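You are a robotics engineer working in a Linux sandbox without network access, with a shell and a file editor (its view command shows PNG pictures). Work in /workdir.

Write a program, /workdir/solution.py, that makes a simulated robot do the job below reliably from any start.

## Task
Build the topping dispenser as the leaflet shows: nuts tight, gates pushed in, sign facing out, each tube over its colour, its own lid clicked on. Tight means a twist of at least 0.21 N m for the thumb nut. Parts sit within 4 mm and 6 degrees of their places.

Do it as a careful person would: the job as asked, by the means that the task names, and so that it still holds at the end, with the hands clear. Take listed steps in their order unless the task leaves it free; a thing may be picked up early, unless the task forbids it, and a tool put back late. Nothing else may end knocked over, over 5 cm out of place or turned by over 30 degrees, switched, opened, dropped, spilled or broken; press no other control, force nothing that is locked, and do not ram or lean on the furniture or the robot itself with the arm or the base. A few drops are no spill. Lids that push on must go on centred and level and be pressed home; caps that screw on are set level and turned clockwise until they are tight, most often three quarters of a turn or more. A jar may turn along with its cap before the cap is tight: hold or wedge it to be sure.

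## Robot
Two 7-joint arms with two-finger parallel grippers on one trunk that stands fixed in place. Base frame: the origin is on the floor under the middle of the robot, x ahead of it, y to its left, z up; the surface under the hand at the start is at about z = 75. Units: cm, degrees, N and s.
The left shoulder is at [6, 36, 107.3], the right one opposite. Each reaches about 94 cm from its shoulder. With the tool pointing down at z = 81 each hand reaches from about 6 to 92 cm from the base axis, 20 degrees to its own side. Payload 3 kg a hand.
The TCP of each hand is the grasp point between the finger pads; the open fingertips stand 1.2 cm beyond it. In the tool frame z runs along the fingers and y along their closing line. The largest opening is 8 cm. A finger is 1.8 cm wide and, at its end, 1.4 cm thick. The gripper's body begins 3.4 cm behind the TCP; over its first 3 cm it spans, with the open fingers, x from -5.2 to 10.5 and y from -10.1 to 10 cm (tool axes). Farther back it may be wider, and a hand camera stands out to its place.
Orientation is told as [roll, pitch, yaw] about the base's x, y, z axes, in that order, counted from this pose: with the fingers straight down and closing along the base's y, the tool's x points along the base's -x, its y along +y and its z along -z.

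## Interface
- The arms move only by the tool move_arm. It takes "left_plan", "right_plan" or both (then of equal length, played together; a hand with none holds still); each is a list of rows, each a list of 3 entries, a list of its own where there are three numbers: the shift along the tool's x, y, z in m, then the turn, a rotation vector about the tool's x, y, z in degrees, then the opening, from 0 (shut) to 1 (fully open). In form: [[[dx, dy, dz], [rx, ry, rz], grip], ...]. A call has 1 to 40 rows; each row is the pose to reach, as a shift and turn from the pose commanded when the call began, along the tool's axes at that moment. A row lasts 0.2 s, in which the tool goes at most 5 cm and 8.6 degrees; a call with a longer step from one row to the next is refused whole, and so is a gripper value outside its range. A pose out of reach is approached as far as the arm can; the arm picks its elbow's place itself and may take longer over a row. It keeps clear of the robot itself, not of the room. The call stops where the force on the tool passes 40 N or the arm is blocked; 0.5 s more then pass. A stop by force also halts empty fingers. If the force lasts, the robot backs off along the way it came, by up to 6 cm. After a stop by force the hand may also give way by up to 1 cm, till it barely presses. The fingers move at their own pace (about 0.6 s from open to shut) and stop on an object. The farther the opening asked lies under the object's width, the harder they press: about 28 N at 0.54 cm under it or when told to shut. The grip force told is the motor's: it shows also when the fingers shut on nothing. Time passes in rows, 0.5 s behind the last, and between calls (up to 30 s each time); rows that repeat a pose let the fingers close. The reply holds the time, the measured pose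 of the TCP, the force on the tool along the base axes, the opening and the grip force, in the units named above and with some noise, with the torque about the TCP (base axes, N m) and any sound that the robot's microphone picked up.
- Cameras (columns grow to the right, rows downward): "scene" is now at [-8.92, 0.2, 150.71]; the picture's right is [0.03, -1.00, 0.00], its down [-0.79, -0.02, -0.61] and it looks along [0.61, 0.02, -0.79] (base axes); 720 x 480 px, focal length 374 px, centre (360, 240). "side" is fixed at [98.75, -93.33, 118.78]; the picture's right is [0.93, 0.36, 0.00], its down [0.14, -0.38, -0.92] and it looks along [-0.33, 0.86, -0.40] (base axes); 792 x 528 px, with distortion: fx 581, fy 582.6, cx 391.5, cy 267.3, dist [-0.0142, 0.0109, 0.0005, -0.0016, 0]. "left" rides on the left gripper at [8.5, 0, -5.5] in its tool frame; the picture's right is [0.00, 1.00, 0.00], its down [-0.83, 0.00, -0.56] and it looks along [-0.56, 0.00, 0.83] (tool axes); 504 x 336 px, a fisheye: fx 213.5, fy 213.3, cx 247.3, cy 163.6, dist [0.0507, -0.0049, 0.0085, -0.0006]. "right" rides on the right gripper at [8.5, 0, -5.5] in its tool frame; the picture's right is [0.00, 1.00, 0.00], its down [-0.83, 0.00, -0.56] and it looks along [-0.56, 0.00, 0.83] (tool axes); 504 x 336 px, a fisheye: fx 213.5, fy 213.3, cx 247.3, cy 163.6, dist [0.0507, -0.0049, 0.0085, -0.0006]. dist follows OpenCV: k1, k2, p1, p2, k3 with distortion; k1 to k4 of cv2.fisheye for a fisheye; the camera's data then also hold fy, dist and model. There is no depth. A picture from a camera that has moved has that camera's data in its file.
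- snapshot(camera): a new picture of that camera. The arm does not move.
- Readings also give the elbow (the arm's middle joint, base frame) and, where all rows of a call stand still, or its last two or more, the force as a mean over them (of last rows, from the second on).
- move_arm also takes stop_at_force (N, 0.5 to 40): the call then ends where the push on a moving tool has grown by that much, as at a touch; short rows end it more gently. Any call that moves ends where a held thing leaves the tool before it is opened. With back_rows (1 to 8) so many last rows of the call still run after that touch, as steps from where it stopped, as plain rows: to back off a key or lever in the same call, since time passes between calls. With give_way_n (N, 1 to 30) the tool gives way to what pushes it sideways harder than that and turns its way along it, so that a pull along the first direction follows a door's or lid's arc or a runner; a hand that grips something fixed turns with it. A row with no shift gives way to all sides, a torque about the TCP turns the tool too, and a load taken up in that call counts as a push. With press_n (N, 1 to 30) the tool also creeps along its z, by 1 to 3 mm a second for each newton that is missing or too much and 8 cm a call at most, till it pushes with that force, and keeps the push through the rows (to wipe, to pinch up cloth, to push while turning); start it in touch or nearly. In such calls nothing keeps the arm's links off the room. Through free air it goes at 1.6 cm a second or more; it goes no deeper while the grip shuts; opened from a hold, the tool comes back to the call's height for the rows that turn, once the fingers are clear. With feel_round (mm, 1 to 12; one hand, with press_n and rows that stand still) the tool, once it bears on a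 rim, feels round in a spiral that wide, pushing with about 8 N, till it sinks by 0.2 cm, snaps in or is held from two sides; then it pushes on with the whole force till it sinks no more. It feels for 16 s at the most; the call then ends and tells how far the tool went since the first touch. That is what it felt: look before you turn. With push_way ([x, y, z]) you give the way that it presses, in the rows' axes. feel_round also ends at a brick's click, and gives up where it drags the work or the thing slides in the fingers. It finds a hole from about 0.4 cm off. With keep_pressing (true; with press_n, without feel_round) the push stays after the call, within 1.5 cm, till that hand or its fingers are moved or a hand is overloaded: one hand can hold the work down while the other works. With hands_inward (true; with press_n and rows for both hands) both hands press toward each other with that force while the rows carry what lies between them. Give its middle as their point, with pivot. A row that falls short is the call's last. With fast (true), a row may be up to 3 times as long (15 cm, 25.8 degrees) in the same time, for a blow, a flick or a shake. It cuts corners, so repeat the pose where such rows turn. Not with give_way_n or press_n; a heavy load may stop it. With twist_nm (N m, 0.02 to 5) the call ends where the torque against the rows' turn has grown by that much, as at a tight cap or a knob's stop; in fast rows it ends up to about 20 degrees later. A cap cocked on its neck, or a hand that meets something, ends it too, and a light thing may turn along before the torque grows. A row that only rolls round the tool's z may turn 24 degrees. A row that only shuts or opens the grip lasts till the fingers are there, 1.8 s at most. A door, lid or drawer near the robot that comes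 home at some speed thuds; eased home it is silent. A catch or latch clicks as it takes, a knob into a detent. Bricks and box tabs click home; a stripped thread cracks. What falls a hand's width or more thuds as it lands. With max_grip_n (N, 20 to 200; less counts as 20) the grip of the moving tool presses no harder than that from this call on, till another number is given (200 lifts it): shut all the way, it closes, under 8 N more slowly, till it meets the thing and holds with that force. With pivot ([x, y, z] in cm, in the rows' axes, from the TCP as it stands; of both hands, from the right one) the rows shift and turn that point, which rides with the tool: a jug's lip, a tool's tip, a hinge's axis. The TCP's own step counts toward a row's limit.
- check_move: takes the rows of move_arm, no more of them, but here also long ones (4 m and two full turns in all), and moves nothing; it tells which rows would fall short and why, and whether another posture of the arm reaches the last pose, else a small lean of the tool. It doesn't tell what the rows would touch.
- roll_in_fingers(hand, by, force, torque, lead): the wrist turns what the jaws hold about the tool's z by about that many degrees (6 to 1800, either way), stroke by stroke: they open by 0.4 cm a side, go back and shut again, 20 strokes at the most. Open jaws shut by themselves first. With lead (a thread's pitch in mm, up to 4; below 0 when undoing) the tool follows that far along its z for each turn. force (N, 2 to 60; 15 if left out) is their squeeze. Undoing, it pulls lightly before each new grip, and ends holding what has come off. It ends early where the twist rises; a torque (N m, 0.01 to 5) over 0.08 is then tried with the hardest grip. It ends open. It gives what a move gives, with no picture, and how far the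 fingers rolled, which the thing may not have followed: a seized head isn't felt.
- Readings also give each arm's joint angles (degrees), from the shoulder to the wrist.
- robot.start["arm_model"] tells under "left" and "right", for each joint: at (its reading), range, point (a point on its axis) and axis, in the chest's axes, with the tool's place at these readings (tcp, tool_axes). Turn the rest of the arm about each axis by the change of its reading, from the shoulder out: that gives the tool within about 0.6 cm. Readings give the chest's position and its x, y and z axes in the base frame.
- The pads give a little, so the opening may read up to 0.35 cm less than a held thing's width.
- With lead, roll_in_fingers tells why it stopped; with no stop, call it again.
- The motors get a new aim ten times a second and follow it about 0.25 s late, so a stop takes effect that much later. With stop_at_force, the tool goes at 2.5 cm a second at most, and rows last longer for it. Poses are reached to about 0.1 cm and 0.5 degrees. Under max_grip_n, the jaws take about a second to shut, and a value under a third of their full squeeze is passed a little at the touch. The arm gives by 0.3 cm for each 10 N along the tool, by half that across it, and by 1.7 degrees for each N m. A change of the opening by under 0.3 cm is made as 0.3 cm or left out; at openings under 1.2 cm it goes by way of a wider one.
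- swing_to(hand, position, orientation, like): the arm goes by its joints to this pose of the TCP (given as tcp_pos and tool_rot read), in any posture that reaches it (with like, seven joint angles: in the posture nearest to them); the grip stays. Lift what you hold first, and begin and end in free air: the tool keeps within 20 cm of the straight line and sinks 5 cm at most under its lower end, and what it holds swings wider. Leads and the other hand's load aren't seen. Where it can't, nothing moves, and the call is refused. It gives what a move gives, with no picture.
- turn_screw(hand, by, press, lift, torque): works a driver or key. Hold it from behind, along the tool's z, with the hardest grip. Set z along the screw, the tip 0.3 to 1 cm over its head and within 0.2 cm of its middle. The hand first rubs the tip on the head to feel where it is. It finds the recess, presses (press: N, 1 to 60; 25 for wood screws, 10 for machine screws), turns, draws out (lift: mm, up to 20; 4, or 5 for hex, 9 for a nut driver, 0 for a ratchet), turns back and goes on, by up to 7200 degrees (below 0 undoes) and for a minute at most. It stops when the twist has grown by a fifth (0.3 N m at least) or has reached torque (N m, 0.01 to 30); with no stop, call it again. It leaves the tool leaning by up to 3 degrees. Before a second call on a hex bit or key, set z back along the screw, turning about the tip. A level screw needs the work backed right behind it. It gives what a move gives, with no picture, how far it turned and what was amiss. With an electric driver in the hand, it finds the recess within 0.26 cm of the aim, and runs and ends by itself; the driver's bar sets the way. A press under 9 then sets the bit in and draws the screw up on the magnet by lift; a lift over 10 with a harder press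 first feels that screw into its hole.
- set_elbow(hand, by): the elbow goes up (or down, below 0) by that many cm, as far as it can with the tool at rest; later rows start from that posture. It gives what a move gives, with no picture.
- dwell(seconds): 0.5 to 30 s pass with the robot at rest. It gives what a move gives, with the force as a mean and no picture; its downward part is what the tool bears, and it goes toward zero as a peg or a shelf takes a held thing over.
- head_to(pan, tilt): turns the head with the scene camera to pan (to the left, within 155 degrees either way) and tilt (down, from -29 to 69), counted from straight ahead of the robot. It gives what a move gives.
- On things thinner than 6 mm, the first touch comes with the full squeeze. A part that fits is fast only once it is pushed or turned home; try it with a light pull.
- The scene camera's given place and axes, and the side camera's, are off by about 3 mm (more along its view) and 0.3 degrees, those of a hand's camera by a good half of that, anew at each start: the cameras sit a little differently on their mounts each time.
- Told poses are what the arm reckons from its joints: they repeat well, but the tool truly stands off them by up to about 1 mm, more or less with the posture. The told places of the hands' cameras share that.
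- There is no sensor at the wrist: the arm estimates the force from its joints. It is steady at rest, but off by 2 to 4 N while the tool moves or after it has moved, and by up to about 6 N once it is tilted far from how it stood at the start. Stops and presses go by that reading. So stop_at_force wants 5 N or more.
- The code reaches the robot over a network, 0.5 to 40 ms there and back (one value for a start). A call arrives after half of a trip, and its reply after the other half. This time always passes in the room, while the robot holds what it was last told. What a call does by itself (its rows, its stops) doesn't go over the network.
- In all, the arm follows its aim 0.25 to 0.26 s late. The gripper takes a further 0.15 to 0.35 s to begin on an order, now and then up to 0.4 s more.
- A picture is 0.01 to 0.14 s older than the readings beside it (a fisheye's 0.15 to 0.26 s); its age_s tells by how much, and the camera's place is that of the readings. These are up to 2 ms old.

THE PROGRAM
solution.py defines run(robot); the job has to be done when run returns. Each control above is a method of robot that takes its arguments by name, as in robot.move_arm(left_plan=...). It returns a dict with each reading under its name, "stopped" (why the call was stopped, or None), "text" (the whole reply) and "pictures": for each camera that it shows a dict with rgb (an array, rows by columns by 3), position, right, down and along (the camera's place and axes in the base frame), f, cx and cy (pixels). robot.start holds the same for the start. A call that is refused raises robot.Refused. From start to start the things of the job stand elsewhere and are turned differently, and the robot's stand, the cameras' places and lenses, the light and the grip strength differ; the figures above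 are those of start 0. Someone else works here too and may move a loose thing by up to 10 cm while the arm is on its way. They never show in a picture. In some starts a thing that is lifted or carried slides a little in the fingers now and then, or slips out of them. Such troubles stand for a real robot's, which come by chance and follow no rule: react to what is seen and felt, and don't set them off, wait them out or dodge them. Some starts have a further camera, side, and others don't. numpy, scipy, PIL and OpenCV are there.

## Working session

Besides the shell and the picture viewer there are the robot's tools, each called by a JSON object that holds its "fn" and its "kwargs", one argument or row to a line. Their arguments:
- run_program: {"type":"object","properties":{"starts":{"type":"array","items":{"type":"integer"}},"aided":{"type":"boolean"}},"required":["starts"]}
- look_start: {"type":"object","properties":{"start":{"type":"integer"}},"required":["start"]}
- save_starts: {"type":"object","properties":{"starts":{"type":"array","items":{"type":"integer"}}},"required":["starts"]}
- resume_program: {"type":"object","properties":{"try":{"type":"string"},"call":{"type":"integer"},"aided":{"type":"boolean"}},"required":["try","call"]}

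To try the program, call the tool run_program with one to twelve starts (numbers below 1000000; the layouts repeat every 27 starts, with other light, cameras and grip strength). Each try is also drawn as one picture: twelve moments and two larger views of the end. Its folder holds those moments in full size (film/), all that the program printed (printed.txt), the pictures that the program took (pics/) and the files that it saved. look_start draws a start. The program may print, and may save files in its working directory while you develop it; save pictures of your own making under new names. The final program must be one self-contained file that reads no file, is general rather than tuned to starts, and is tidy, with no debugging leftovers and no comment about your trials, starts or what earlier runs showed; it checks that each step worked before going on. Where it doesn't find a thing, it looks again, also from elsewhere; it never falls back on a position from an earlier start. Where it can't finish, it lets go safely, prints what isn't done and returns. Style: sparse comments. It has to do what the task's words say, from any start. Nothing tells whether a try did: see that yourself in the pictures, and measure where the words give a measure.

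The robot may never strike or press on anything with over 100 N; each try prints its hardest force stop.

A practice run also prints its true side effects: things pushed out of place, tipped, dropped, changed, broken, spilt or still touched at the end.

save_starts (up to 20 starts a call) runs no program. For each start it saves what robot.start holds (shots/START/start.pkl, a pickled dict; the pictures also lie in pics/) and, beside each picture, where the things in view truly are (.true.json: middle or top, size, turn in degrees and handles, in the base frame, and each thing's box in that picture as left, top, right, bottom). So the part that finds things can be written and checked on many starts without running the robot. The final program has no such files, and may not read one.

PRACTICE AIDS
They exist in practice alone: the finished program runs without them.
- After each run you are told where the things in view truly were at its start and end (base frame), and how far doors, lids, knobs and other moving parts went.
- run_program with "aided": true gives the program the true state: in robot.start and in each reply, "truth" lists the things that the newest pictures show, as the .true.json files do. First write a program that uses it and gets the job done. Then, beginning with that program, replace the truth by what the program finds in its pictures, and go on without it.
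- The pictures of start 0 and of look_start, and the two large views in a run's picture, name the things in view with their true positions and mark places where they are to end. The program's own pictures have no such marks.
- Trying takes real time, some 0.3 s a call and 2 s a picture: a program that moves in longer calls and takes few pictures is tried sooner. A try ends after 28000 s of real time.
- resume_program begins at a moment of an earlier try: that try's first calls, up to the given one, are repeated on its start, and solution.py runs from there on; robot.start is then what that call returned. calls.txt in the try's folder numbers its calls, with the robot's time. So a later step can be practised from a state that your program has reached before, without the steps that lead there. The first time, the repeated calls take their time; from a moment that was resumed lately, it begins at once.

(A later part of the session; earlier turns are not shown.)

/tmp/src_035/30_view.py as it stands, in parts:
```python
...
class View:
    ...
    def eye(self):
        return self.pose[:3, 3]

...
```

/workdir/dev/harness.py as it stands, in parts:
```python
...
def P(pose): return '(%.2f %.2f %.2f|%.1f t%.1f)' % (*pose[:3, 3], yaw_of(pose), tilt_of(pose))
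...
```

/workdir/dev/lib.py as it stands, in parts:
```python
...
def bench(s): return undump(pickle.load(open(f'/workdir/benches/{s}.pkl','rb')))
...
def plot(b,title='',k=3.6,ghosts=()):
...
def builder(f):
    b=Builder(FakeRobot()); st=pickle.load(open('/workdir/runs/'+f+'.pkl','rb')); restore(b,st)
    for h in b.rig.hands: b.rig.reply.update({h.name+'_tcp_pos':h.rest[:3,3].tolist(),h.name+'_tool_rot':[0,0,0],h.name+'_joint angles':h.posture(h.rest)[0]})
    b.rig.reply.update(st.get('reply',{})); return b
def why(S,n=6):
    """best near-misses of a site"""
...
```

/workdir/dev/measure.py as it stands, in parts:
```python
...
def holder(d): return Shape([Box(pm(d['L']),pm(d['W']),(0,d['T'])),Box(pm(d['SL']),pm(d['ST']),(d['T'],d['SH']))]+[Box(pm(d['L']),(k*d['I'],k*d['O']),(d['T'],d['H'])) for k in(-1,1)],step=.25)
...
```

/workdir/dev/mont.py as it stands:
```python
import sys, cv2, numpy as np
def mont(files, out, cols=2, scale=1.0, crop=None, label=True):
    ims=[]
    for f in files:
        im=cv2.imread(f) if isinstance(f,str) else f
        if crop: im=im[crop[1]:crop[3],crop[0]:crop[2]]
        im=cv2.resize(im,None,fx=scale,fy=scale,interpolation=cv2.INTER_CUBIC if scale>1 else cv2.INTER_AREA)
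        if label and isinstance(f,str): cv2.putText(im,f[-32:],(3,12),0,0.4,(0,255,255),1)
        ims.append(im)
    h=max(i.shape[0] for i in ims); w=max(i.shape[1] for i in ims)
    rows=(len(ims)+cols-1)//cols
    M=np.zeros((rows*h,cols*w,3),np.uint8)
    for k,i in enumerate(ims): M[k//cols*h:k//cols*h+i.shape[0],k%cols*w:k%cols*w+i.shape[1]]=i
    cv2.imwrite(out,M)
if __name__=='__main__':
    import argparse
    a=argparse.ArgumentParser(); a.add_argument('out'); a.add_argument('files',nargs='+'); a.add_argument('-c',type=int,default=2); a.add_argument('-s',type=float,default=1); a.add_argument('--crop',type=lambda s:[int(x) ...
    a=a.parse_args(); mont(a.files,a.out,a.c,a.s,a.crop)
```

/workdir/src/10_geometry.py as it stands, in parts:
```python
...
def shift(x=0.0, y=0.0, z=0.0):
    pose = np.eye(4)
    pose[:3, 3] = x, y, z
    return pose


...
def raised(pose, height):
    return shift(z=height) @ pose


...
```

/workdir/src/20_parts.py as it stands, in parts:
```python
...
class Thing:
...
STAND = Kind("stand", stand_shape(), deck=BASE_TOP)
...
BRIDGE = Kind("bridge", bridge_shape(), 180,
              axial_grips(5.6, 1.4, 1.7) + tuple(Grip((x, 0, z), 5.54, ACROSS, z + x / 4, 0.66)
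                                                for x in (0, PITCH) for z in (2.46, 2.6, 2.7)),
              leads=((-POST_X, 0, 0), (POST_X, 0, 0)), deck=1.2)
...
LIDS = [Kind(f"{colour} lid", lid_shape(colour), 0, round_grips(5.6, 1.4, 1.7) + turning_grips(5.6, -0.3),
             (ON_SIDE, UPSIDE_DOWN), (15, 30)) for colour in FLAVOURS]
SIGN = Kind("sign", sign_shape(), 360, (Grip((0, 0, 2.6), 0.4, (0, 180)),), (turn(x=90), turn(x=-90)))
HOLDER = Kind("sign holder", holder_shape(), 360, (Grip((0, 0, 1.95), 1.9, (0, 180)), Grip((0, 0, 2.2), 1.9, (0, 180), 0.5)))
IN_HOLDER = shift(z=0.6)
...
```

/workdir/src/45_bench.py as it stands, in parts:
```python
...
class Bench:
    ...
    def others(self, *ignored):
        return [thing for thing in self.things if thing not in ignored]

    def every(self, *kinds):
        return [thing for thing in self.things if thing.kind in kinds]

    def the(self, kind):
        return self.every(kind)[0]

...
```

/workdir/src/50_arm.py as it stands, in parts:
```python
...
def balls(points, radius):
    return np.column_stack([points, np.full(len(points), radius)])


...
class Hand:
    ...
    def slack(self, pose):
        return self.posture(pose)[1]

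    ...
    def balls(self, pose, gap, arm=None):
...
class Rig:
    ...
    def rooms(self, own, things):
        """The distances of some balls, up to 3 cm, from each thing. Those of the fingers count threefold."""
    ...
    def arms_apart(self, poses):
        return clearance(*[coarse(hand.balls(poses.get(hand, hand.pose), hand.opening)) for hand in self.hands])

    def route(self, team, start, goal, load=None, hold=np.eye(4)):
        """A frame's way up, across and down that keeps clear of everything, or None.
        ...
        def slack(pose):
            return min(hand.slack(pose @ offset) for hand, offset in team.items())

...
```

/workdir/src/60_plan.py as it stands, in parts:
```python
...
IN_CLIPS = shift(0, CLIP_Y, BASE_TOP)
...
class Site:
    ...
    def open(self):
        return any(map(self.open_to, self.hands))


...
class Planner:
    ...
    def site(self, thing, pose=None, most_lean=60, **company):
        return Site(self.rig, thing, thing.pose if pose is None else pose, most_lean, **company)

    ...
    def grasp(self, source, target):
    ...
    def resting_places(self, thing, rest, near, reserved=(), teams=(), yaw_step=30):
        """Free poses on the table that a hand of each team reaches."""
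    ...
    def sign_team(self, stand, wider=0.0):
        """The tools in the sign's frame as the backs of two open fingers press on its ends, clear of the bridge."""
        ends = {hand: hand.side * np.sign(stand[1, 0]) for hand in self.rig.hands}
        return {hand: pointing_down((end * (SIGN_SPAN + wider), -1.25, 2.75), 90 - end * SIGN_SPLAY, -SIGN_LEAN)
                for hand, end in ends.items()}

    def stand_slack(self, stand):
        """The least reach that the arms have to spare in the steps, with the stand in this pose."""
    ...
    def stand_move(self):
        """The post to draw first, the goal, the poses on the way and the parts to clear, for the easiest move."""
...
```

```bash
cd /workdir && cat dev/lib.py dev/dry_stubs.py dev/ed.py
```

```text
import os; os.environ.update(OPENBLAS_NUM_THREADS="1")
import sys,glob,json,time; sys.path.insert(0,'/workdir/dev')
from cam import load
from mont import mont
for _f in sorted(glob.glob('/workdir/src/[0-9]*.py')): exec(compile(open(_f).read(),_f,'exec'))
exec(open('/workdir/dev/harness.py').read())
NAMES={'dispenser stand':STAND,'crumb tray':TRAY,'dispenser bridge':BRIDGE,'topping sign':SIGN,'topping cup':CUP,'valve body':VALVE,'slide gate':GATE,'chocolate chip tube':TUBE,'sprinkle tube':TUBE,'pistachio tube':TUBE}
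def truth(s):
    th=[]
    for f in sorted(glob.glob(f'/workdir/shots/{s}/pics/*.true.json')):
        for t in json.load(open(f))['things']:
            if not any(u['name']==t['name'] and u.get('centre')==t.get('centre') for u in th): th.append(t)
    return th
MOUNT=shift(8.5,0,-5.5)@turn(y=-34.2)@turn(z=90)
def fview(f,gap=8.):
    p=load(f); told=np.eye(4); told[:3]=np.column_stack([p[k] for k in("right","down","along","position")])
    m=shift(*([-.11,-.03,.03] if 'left' in f else [.04,.02,.06]))@MOUNT
    v=View(p,told@inverse(m),m,gap); v.name=f; return v
def sviews(s):
    vs=[fview(f) for f in sorted(glob.glob(f'/workdir/runs/008_start{s}/pics/*t.png')+glob.glob(f'/workdir/runs/01[01]_start{s}/pics/*t.png')) if '000_' not in f]
    for h in('left','right'):
        own=[v for v in vs if h in v.name]; align_with_fingertips(own); g=np.median([v.grey for v in own],0)
        for v in own: v.grey=g
    return vs
SS=(0,1,2,4,5,9,12,14,18,21,23,26)
def bench(s): return undump(pickle.load(open(f'/workdir/benches/{s}.pkl','rb')))
COL={'stand':(0,0,0),'crumb tray':(150,150,150),'bridge':(60,150,200),'cup':(200,200,200),'thumb nut':(40,40,40),'valve body':(200,120,80),'slide gate':(0,120,255),'tube':(160,60,160),'brown lid':(30,60,100),'pink lid':(180,130,255),'green lid':(40,170,40),'rack':(110,190,220),'leaflet':(215,235,215),'easel':(190,215,190),'table':(240,240,240),'wall':(100,100,100)}
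def plot(b,title='',k=3.6,ghosts=()):
    c=b.table.pose[:2,3]; W,H=int(128*k),int(86*k); im=np.full((H,W,3),255,'u1')
    px=lambda p:np.round(np.stack([W/2-(p[...,1]-c[1])*k,H/2-(p[...,0]-c[0])*k],-1)).astype('i4')
    for t in [b.table,b.wall]+b.every(EASEL_FOOT)+[t for t in b.things if t.kind is not EASEL_FOOT]:
        for h in t.kind.shape.hulls: cv2.fillConvexPoly(im,cv2.convexHull(px(apply(t.pose,h))),COL.get(t.kind.name,(0,0,220)))
        if t.kind is STAND: cv2.line(im,*map(tuple,px(apply(t.pose,[(-9,-5,0),(9,-5,0)])).tolist()),(255,255,255),1)
    for t in ghosts: cv2.polylines(im,[cv2.convexHull(px(apply(t.pose,t.kind.shape.hulls[0])))],True,(0,0,255))
    for y in(-36,36): cv2.circle(im,tuple(px(np.array([6,y])).tolist()),int(80*k),(255,180,180))
    cv2.putText(im,str(title),(20,18),0,.6,(0,0,255),2); return im
class FakeRobot:
    Refused=KeyError
    def __init__(s): s.start=pickle.load(open('/workdir/shots/0/start.pkl','rb'))
def offline(b):
    rig=Rig(FakeRobot()); rig.bench=b
    for h in rig.hands: rig.reply[h.name+'_tcp_pos']=h.rest[:3,3].tolist(); rig.reply[h.name+'_tool_rot']=[0,0,0]
    return rig,Planner(rig)
def records(run):
    d=glob.glob(f'/workdir/runs/{run}')[0]; out={}
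    with open(d+'/views.pkl','rb') as f:
        while True:
            try: r=pickle.load(f)
            except EOFError: break
            r['dir']=d; out[r['call']]=r
    return out
def unpickled(f):
    with open(f,'rb') as f:
        while True:
            try: yield pickle.load(f)
            except EOFError: return
@lru_cache(3)
def _jpgs(f): return dict(unpickled(f))
def rview(r):
    p=dict(_jpgs(r['dir']+'/jpg_%02d.pkl'%(r['call']//100))[r['call']]); p['rgb']=cv2.imdecode(np.frombuffer(p['jpg'],'u1'),1)[...,::-1]
    v=View(p,r['tool'],r['mount'],r['gap'],r['grey']); v.truth=p['truth']
    return v,(undump(r['things']) if r['things'] else None)
def grid(v,pose,axis,at,a0,a1,b0,b1,s,gamma=1.,tick=1.):
    i,j={'z':(0,1),'y':(0,2),'x':(1,2)}[axis]; a,b=np.meshgrid(np.arange(a0,a1,1/s),np.arange(b1,b0,-1/s)); Q=np.full(a.shape+(3,),float(at)); Q[...,i]=a; Q[...,j]=b
    im=cv2.remap(v.rgb[...,::-1].copy(),v.project(apply(pose,Q)).astype('f4'),None,cv2.INTER_CUBIC); im=(255*np.clip(im/255,0,1)**gamma).astype('u1')
    A,B=[np.arange(np.ceil(l/tick)*tick,h,tick) for l,h in((a0,a1),(b0,b1))]
    for a in A:
        for b in B: cv2.circle(im,(int(round((a-a0)*s)),int(round((b1-b)*s))),1,(0,0,255),-1)
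        cv2.putText(im,'%g'%a,(int((a-a0)*s)-4,10),0,0.35,(0,0,255))
    for b in B: cv2.putText(im,'%g'%b,(0,int((b1-b)*s)+3),0,0.35,(0,0,255))
    return im
def builder(f):
    b=Builder(FakeRobot()); st=pickle.load(open('/workdir/runs/'+f+'.pkl','rb')); restore(b,st)
    for h in b.rig.hands: b.rig.reply.update({h.name+'_tcp_pos':h.rest[:3,3].tolist(),h.name+'_tool_rot':[0,0,0],h.name+'_joint angles':h.posture(h.rest)[0]})
    b.rig.reply.update(st.get('reply',{})); return b
def why(S,n=6):
    """best near-misses of a site"""
    rig=S.rig; out=[]
    for p,g,h in itertools.product(PITCHES,S.part.kind.grips,rig.hands):
        for y in g.yaws:
            for sy in S.part.kind.symmetries:
                t=S.part.pose@sy@pointing_down(g.centre,y,p)
                if lean_of(t)>S.most_lean+3 or h.slack(t)<-3: continue
                own=h.balls(t,g.width+g.play); r=rig.rooms(own,S.things); o=rig.other(h); ap=rig.rooms(np.vstack([coarse(own)+(0,0,z,0) for z in range(0,26,3)]),rig.bench.tall)
                m={'slack':h.slack(t)-.4,'slack12':h.slack(raised(t,12))-.4,'table':over_table(own)-.1,'self':rig.rooms(own,[S.part])[0]-.1,S.things[r.argmin()].kind.name:r.min()-.35,'arms':rig.arms_apart({h:raised(t,12),o:o.rest})-3,'app_'+rig.bench.tall[ap.argmin()].kind.name:ap.min()-.2}
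                out.append((-sum(min(v,0) for v in m.values()),'%s %s y%d p%d lean%.0f yaw%.0f '%(h.name,g.centre,y,p,lean_of(t),yaw_of(t))+' '.join('%s%.1f'%kv for kv in m.items() if kv[1]<0)))
    print(S.part.kind.name,P(S.part.pose),sum(o[0]==0 for o in out),'open'); [print('  ',o[1]) for o in sorted(out)[:n]]
_take=Worker.take
def _t(s,thing,plan):
    def p():
        g=plan()
        if g: s.rig.robot.width=g.grip.width
        return g
    return _take(s,thing,p)
Worker.take=_t
_relay=Worker.relay
def _r(s,thing,plan): s.rig.robot.notes.append('relay:%d:%s'%(_S['step'],thing.kind.name.split()[-1])); return _relay(s,thing,plan)
Worker.relay=_r
Worker.look_round=lambda *a:[]
Builder.read_sign=lambda *a:None
Builder.squeeze=lambda s,team,sign:100*(15-abs(list(team.values())[0][0,3]))
_dp=Builder.draw_post
def _d(s,side,course,goal):
    s.rig.robot.width=1.8; a=s.bench.the(STAND).pose; _dp(s,side,course,goal); b=s.bench.the(STAND).pose
    s.rig.robot.notes.append('%s%.0f/%.0f'%(course.__name__[0],np.linalg.norm(post_of(a,side)-post_of(b,side)),apart(a,b)[1]))
Builder.draw_post=_d
_log=log
def log(*a):
    if a[0]=='TROUBLE' or a[0]=='  no way': _S['R'].notes.append('<%d:%s>'%(_S['step'],str(a[1])[-22:]))
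    _log(*a)
Worker.sticking_out=lambda *a:0
Rig.look=lambda s,h:type('V',(),dict(sees=lambda *a:np.zeros(1)))()
def ed(p,*pairs):
    p='/workdir/'+p if '/' in p else __import__('glob').glob(f'/workdir/src/{p}*.py')[0]; s=open(p).read()
    for a,b in zip(pairs[::2],pairs[1::2]):
        assert s.count(a)>=1,(p,a); s=s.replace(a,b)
    open(p,'w').write(s)
def cut(p,a,b,new=''):
    p=__import__('glob').glob(f'/workdir/src/{p}*.py')[0]; s=open(p).read(); i=s.index(a); j=s.index(b,i+1) if b else len(s)
    open(p,'w').write(s[:i]+new+s[j:])
```

```bash
cd /workdir && diff /tmp/src_035/60_plan.py src/60_plan.py
```

```text
5c5
< PITCHES = [0] + [side * angle for angle in (10, 15, 20, 30, 38, 45, 52, 60, 75, 90, 105, 120, 135, 150) for side in SIDES]
---
> PITCHES = [0] + [side * angle for angle in (10, 15, 20, 30, 38, 45, 52, 60, 75, 90, 105, 120, 130, 150) for side in SIDES]
8c8
< SIGN_SPAN, SIGN_LEAN, SIGN_SPLAY = 14.15, 23, 6
---
> SIGN_SPAN, SIGN_LEAN, SIGN_SPLAY = 14.15, 26.5, 6
11c11
< POST_GRIP_Z, POST_WIDTH, FRICTION_RADIUS = 8.9, 1.8, 13.6
---
> POST_GRIP_Z, POST_WIDTH, POST_LIFT = 8.9, 1.8, 0.4
27a28,30
>     def hover(self, hand, height=6):
>         return raised(self.pose(self.depth + 1.5) @ inverse(hand.hold), height)
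> 
43a47,51
> @lru_cache(maxsize=8192)
> def tool_on_part(grip, yaw, pitch):
>     return turn(*grip.slant) @ pointing_down(grip.centre, yaw, pitch)
> 
> 
47c55
<     def __init__(self, rig, thing, pose, most_lean=50, ignored=(), foreseen=()):
---
>     def __init__(self, rig, thing, pose, most_lean=60, ignored=(), foreseen=(), makeshift=False):
50a59,60
>         self.grips = makeshift_grips(self.part) if makeshift else thing.kind.grips
>         self.turns = pose @ np.array(thing.kind.symmetries[:1 if makeshift else None])
68a79,80
>         if self.rig.rooms(np.vstack([own[::9], own[-ARM_BALLS:]]), self.things).min() < 0.35:
>             return np.inf
79,80d90
<         hold = pointing_down(grip.centre, yaw, pitch)
<         tools = [self.part.pose @ symmetry @ hold for symmetry in self.part.kind.symmetries]
83a94,95
>         tools = self.turns @ tool_on_part(grip, yaw, pitch)
>         tools = tools[tools[:, 2, 2] < -np.cos(np.radians(self.most_lean + 3))]
94c106
<                    for pitch in PITCHES for grip in self.part.kind.grips for yaw in grip.yaws)
---
>                    for pitch in PITCHES for grip in self.grips for yaw in grip.yaws)
107a120,124
> def heel_of(stand, side):
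>     """The point about which the stand turns while its other end is lifted."""
>     return apply(stand, (side * 16.8, 0, POST_GRIP_Z))
> 
> 
109,116c126,135
<     """The stand's poses as one post is drawn straight to where it is in the goal."""
<     way, poses = post_of(goal, side) - post_of(stand, side), [stand]
<     count = int(np.linalg.norm(way)) + 1
<     for _ in range(count):
<         post = post_of(poses[-1], side)
<         lever = (post - poses[-1][:3, 3]) * (1, 1, 0)
<         spin = np.cross(lever, way / count)[2] / (FRICTION_RADIUS ** 2 + lever @ lever)
<         poses.append(shift(*way / count) @ swivelled(poses[-1], post, np.degrees(spin)))
---
>     """The stand's poses as a post is drawn straight till that end is where it is in the goal."""
>     way, poses = np.zeros(3), [stand]
>     for _ in range(3):
>         way += heel_of(goal, side) - heel_of(poses[-1], side)
>         poses, count = [stand], int(np.linalg.norm(way)) + 1
>         for _ in range(count):
>             post = post_of(poses[-1], side)
>             lever = post - heel_of(poses[-1], -side)
>             spin = np.cross(lever, way / count)[2] / (lever @ lever)
>             poses.append(shift(*way / count) @ swivelled(poses[-1], post, np.degrees(spin)))
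121c140
<     """The stand's poses as one post is led round the other till the stand is turned like the goal."""
---
>     """The stand's poses as a post is led round the far end till the stand is turned like the goal."""
123c142
<     return [swivelled(stand, post_of(stand, -side), part) for part in np.linspace(0, angle, int(abs(angle) / 2) + 2)]
---
>     return [swivelled(stand, heel_of(stand, -side), part) for part in np.linspace(0, angle, int(abs(angle) / 2) + 2)]
133c152
<     def site(self, thing, pose=None, most_lean=50, **company):
---
>     def site(self, thing, pose=None, most_lean=60, **company):
163,165c182,183
<         for pitch, grip, hand in itertools.product(PITCHES, source.part.kind.grips, self.rig.hands):
<             if abs(abs(pitch) - tilt_of(target.part.pose)) > target.most_lean + 3:
<                 continue
---
>         for pitch, grip, hand in itertools.product(PITCHES, source.grips, self.rig.hands):
>             least_lean = 0 if any(grip.slant) else abs(abs(pitch) - tilt_of(target.part.pose))
168c186
<                 if ((abs(pitch) - tilt_of(target.part.pose)) / 20) ** 2 < bound:
---
>                 if least_lean <= target.most_lean + 3 and (least_lean / 20) ** 2 < bound:
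180c198
<         for point in self.bench.free_spots(thing, near, reserved):
---
>         for point in self.bench.free_spots(thing, near, reserved, 3 if tilt_of(rest) < 1 else 6):
188c206
<     def righting(self, thing, site):
---
>     def righting(self, thing, pose):
190,196c208,209
<         kind, pose = thing.kind, site.part.pose
<         for tilt in sorted({0, *kind.rights_itself, *(round(tilt_of(way)) for way in kind.tipped)}):
<             if tilt < tilt_of(pose) - 20:
<                 goal = pose @ turn(*tilt_axis(pose) * (tilt - tilt_of(pose)))
<                 if grasp := self.grasp(site, self.site(thing, raised(kind.resting(goal), TABLE_Z))):
<                     return grasp
<         return None
---
>         site = self.site(thing, pose)
>         return next(filter(None, (self.grasp(site, self.site(thing, goal)) for goal in thing.kind.less_tipped(pose))), None)
198c211
<     def stopover(self, thing, target=None, reserved=()):
---
>     def stopover(self, thing, target=None, reserved=(), makeshift=False):
200c213
<         source, kind = self.site(thing), thing.kind
---
>         source, kind = self.site(thing, makeshift=makeshift), thing.kind
206,208c219,222
<         leaning = [turn(*angle * tilt_axis(thing.pose)) for angle in kind.rights_itself]
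<         ways = [way for way in (*leaning, *kind.tipped) if tilt_of(way) < tilt_of(thing.pose) + 5]
<         for rest in [np.eye(4), *map(kind.resting, ways)]:
---
>         tilt = tilt_of(thing.pose)
>         rests = [turn(*tilt_axis(pose) * tilt_of(pose)) for pose in kind.less_tipped(thing.pose)]
>         rests += [way for way in kind.tipped if abs(tilt_of(way) - tilt) <= 20]
>         for rest in [kind.resting(rest) for rest in rests if tilt - tilt_of(rest) < (75 if makeshift else 105)]:
210c224
<             for pose in itertools.islice(self.resting_places(thing, rest, near, reserved, teams), 400):
---
>             for count, pose in zip(range(500), self.resting_places(thing, rest, near, reserved, teams)):
213,214c227,228
<                 if first and tilt_of(rest) > 40:
<                     second = self.righting(thing, site)
---
>                 if first and tilt_of(kind.settled(pose)) > 40:
>                     second = self.righting(thing, kind.settled(pose))
219c233
<                 if len(options) == 6:
---
>                 if len(options) >= max(6 - count // 15, 1):
223c237
<         return None
---
>         return None if makeshift else self.stopover(thing, target, reserved, True)
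241,242c255,257
<         groups = (group for count in range(4) for group in itertools.combinations(near[:5], count))
<         return next((group for group in groups if self.site(thing, ignored=group).open()), ())
---
>         groups = [group for count in range(4) for group in itertools.combinations(near[:5], count)]
>         return next((group for makeshift in (False, True) if self.site(thing, ignored=near, makeshift=makeshift).open()
>                      for group in groups if self.site(thing, ignored=group, makeshift=makeshift).open()), ())
```

```bash
cd /workdir && cat > /tmp/a.py <<'E'
exec(open('/workdir/dev/lib.py').read())
ims=[]
for n in ('5_01','7_20','15_21','17_01','25_01','16_05'):
    B=builder('dry/'+n); ims.append(plot(B.bench,n))
cv2.imwrite('/tmp/m.png',np.vstack([np.hstack(ims[:3]),np.hstack(ims[3:])]))
B=builder('dry/5_01'); why(B.planner.site(B.bench.the(BRIDGE)))
B=builder('dry/7_20'); why(B.planner.site(B.bench.the(LIDS[2])))
B=builder('dry/15_21'); why(B.planner.site(B.bench.the(HOLDER),most_lean=20))
E
python /tmp/a.py; diff /tmp/src_035/20_parts.py src/20_parts.py | grep -n -i "bridge\|holder\|EASEL\|LEAF"; diff /tmp/src_035/50_arm.py src/50_arm.py | head -80
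```

```text
bridge (49.35 3.71 75.00|86.9 t0.0) 96 open
   left (0, 0, 2.46) y270 p0 lean0 yaw-3 
   left (0, 0, 2.46) y90 p0 lean0 yaw-3 
   left (0, 0, 2.6) y270 p-10 lean10 yaw-3 
   left (0, 0, 2.6) y270 p0 lean0 yaw-3 
   left (0, 0, 2.6) y270 p10 lean10 yaw177 
   left (0, 0, 2.6) y90 p-10 lean10 yaw-3 
green lid (87.51 -1.43 75.00|-0.0 t0.0) 0 open
   left (1.8666666666666665, 0, 1.7) y0 p52 lean52 yaw-60 slack-0.2 table-0.2
   left (1.8666666666666665, 0, 1.7) y0 p45 lean45 yaw-60 slack-0.6
   left (1.8666666666666665, 0, 1.7) y0 p38 lean38 yaw-30 pink lid-0.8
   left (1.8666666666666665, 0, 1.7) y0 p30 lean30 yaw-30 slack-0.4 pink lid-0.7
   right (1.8666666666666665, 0, 1.7) y0 p30 lean30 yaw15 leaflet-0.7 app_leaflet-1.0
   right (1.8666666666666665, 0, 1.7) y0 p30 lean30 yaw30 leaflet-0.7 app_leaflet-1.0
sign holder (63.90 -32.63 75.00|62.5 t0.0) 14 open
   right (0, 0, 1.95) y0 p-10 lean10 yaw-117 
   right (0, 0, 1.95) y0 p0 lean0 yaw-117 
   right (0, 0, 1.95) y0 p10 lean10 yaw-117 
   right (0, 0, 1.95) y180 p10 lean10 yaw63 
   right (0, 0, 2.2) y0 p-10 lean10 yaw-117 
   right (0, 0, 2.2) y0 p-15 lean15 yaw-117 
102:< EASEL_FOOT = Kind("easel", Shape([Box(span(21), (0, 18.5), (0, 0.5))], step=1))
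104:> EASEL_FOOT = Kind("easel", Shape([Box(span(21), (0, 18.5), (0, 0.5))], step=1), deck=0.5)
203c203
<                 self.raise_elbow(hand, 0.5)
---
>                 self.raise_elbow(hand, 0)
212a213
>                     self.bench.drop(hand.load)
272c273
<         def room(pose, arms):
---
>         def room(pose, arms, level=False):
274c275,276
<             own = [hand.balls(tools[hand], max(hand.gap, hand.opening), arm) for hand, arm in zip(team, arms)]
---
>             own = [hand.balls(tools[hand], max(hand.gap, hand.opening), arm) + (0, 0, 0, 0.01 * level)
>                    for hand, arm in zip(team, arms)]
276a279,282
>         def passes(before, state, need, level):
>             space, midway = room(*state, level), nudged(before, difference(before, state[0]) / 2)
>             return space > need and (space == 3 or room(midway, state[1], level) > need)
> 
284c290
<         lowest = TABLE_Z + (2 + max(pose[2, 3] - apply(pose, cargo)[:, 2].min() for pose in (start, goal)) if load else 12)
---
>         lowest = TABLE_Z + (2 + max(pose[2, 3] - apply(pose, cargo)[:, 2].min() for pose in (start, goal)) if load else 14.5)
300,303c306,310
<                     first, top, over, last = [room(*states[k]) for k in (0, len(up), -len(down) - 1, -1)]
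<                     needs = ([min(0.2, first - 0.3)] * len(up) + [np.clip(min(top, over) - 0.3, 0.2, 1.2)] * len(across)
<                              + [np.clip(last - 0.3, 0, 0.2)] * len(down))
<                     if all(room(*state) > need for state, need in zip(states[1:], needs)):
---
>                     aloft = min(room(*states[k], True) for k in (len(up), -len(down) - 1))
>                     needs = ([(min(0.2, room(*states[0]) - 0.3), False)] * len(up)
>                              + [(np.clip(aloft - 0.3, 0.2, 1.2), True)] * len(across)
>                              + [(np.clip(room(*states[-1]) - 0.3, 0, 0.2), False)] * len(down))
>                     if all(passes(before, state, *need) for before, state, need in zip(path, states[1:], needs)):
315c322
<     def raise_elbow(self, hand, tolerance=3):
---
>     def raise_elbow(self, hand, tolerance=0.7):
317c324
<         if (np.linalg.norm(hand.chain(hand.reading("joint angles"))[1][3] - upright[0]) > tolerance
---
>         if (upright[0][2] - hand.chain(hand.reading("joint angles"))[1][3, 2] > tolerance
```

View /tmp/m.png

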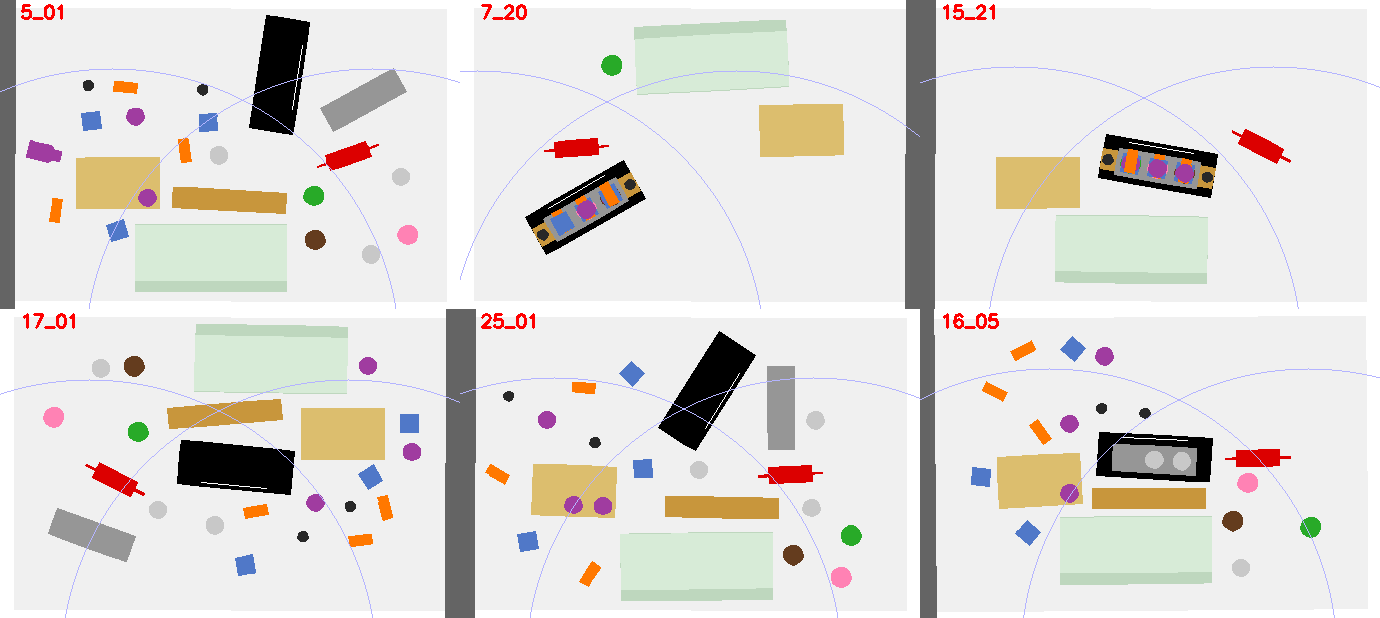

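```bash
cd /workdir && cat > /tmp/a.py <<'E'
exec(open('/workdir/dev/lib.py').read())
B=builder('dry/15_21'); pl=B.planner; st=B.bench.the(STAND).pose
for SIGN_LEAN in (21,23,24,25,26.5,28):
    T=B.bench.others(*B.bench.every(SIGN))
    for w in (0,1):
        own=np.vstack([h.balls(st@IN_CLIPS@o,8) for h,o in pl.sign_team(st,w).items()]); r=B.rig.rooms(own,T)
        print(SIGN_LEAN,w,[(T[k].kind.name,round(r[k],2)) for k in np.argsort(r)[:4]],'slack %.1f'%pl.stand_slack(st),end=' ')
    own=np.vstack([h.balls(st@IN_CLIPS@shift(0,0,z)@o,8) for h,o in pl.sign_team(st,0).items() for z in (1,2,3)]); r=B.rig.rooms(own,T)
    print([(T[k].kind.name,round(r[k],2)) for k in np.argsort(r)[:2]])
for SIGN_LEAN in (23,26.5):
  for n in ('17_01','25_01','5_01'):
    B=builder('dry/'+n); t=time.time()
    try: side,goal,poses,bl=B.planner.stand_move(); print(SIGN_LEAN,n,side,P(B.bench.the(STAND).pose),P(goal),[b.kind.name for b in bl],time.time()-t)
    except Trouble as e: print(SIGN_LEAN,n,e)
E
python /tmp/a.py
```

```text
21 0 [('green lid', np.float64(-0.48)), ('brown lid', np.float64(-0.33)), ('tube', np.float64(0.27)), ('bridge', np.float64(0.32))] slack 4.6 21 1 [('green lid', np.float64(-0.47)), ('brown lid', np.float64(-0.25)), ('tube', np.float64(0.28)), ('bridge', np.float64(0.32))] slack 4.6 [('bridge', np.float64(0.44)), ('green lid', np.float64(0.47))]
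23 0 [('green lid', np.float64(-0.12)), ('brown lid', np.float64(-0.04)), ('bridge', np.float64(0.52)), ('tube', np.float64(0.64))] slack 4.6 23 1 [('green lid', np.float64(-0.11)), ('brown lid', np.float64(0.06)), ('bridge', np.float64(0.52)), ('tube', np.float64(0.64))] slack 4.6 [('bridge', np.float64(0.67)), ('green lid', np.float64(0.79))]
24 0 [('green lid', np.float64(0.09)), ('brown lid', np.float64(0.13)), ('bridge', np.float64(0.62)), ('stand', np.float64(0.81))] slack 4.3 24 1 [('green lid', np.float64(0.09)), ('brown lid', np.float64(0.23)), ('bridge', np.float64(0.62)), ('tube', np.float64(0.84))] slack 4.3 [('bridge', np.float64(0.78)), ('green lid', np.float64(0.96))]
25 0 [('green lid', np.float64(0.3)), ('brown lid', np.float64(0.32)), ('bridge', np.float64(0.72)), ('stand', np.float64(0.82))] slack 3.9 25 1 [('green lid', np.float64(0.31)), ('brown lid', np.float64(0.42)), ('bridge', np.float64(0.72)), ('tube', np.float64(1.05))] slack 3.9 [('bridge', np.float64(0.89)), ('green lid', np.float64(1.15))]
26.5 0 [('brown lid', np.float64(0.62)), ('green lid', np.float64(0.65)), ('stand', np.float64(0.83)), ('bridge', np.float64(0.87))] slack 3.3 26.5 1 [('green lid', np.float64(0.65)), ('brown lid', np.float64(0.72)), ('bridge', np.float64(0.87)), ('tube', np.float64(1.39))] slack 3.3 [('bridge', np.float64(1.06)), ('green lid', np.float64(1.46))]
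28 0 [('stand', np.float64(0.84)), ('brown lid', np.float64(0.96)), ('green lid', np.float64(1.02)), ('bridge', np.float64(1.03))] slack 2.7 28 1 [('green lid', np.float64(1.02)), ('bridge', np.float64(1.03)), ('brown lid', np.float64(1.05)), ('stand', np.float64(1.4))] slack 2.7 [('bridge', np.float64(1.23)), ('slide gate', np.float64(1.59))]
23 17_01 there is no place for the stand
23 25_01 there is no place for the stand
23 5_01 -1 (84.12 -10.32 75.00|-8.7 t0.0) (61.50 4.00 75.00|70.0 t0.0) ['bridge', 'cup', 'valve body', 'slide gate', 'thumb nut'] 14.643521547317505
26.5 17_01 there is no place for the stand
26.5 25_01 there is no place for the stand
26.5 5_01 -1 (84.12 -10.32 75.00|-8.7 t0.0) (60.00 4.00 75.00|80.0 t0.0) ['bridge', 'cup', 'valve body', 'slide gate', 'thumb nut'] 13.258612632751465
```

```bash
cd /workdir && cat > /tmp/a.py <<'E'
exec(open('/workdir/dev/lib.py').read())
ims=[]
for n in sys.argv[2:]:
    B=builder('dry/%s_21'%n); pl=B.planner; st=B.bench.the(STAND).pose; holder,sign=B.bench.the(HOLDER),B.bench.the(SIGN); rig=B.rig
    source=pl.site(holder,most_lean=20); C=Counter(); G=[]
    things=[B.bench.wall,*B.bench.others(sign,holder)]
    for pose in pl.resting_places(holder,np.eye(4),[holder.centre],yaw_step=15):
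        p=pose@IN_HOLDER; tools={h:p@o for h,o in pl.sign_team(st,1).items()}
        s=min(h.slack(raised(t,z)) for h,t in tools.items() for z in (0,6))
        if s<.5: continue
        r=min(rig.rooms(h.balls(t,8),things).min() for h,t in tools.items()); a=rig.arms_apart(tools)-1.5
        m=min(s,r,a)
        if m<.5: C['room']+=1; continue
        if rig.route(pl.sign_team(st),raised(p,2),raised(st@IN_CLIPS,3),sign) is None: C['route',m>1.2]+=1; continue
        if not pl.grasp(source,pl.site(holder,pose)): C['grasp',m>1.2]+=1; continue
        C['ok',m>1.2]+=1; G.append(Thing(HOLDER,pose))
        if C['ok',True]>15: break
    print(n,P(st),'slack %.1f'%pl.stand_slack(st),dict(C),flush=True); ims.append(plot(B.bench,n,ghosts=G))
cv2.imwrite(sys.argv[1],np.hstack(ims))
E
timeout 560 python /tmp/a.py /tmp/m1.png 15 0 4 & timeout 560 python /tmp/a.py /tmp/m2.png 8 13 22; wait; python -c "
import cv2,numpy as np; cv2.imwrite('/tmp/m.png',np.vstack([cv2.imread('/tmp/m%d.png'%k) for k in (1,2)]))"
```

```text
15 (58.50 -4.00 75.00|80.0 t0.0) slack 3.3 {'room': 155, ('grasp', np.False_): 5}
0 (58.50 -5.99 75.00|110.0 t0.0) slack 2.9 {'room': 170, ('route', np.False_): 2, ('ok', np.False_): 3, ('grasp', np.True_): 8, ('grasp', np.False_): 8, ('ok', np.True_): 1}
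8 (61.50 6.00 75.00|90.0 t0.0) slack 2.8 {'room': 77, ('ok', np.False_): 10, ('ok', np.True_): 16, ('grasp', np.False_): 3, ('grasp', np.True_): 2}
4 (49.49 16.00 75.00|110.0 t0.0) slack 2.3 {'room': 65, ('ok', np.True_): 16, ('grasp', np.False_): 4, ('grasp', np.True_): 6, ('ok', np.False_): 2}
13 (58.50 4.00 75.00|100.0 t0.0) slack 3.3 {'room': 193, ('route', np.False_): 1, ('ok', np.False_): 8, ('ok', np.True_): 14, ('grasp', np.False_): 5, ('grasp', np.True_): 6}
22 (61.51 10.01 75.00|80.0 t0.0) slack 3.9 {'room': 109, ('ok', np.False_): 14, ('ok', np.True_): 16}
```

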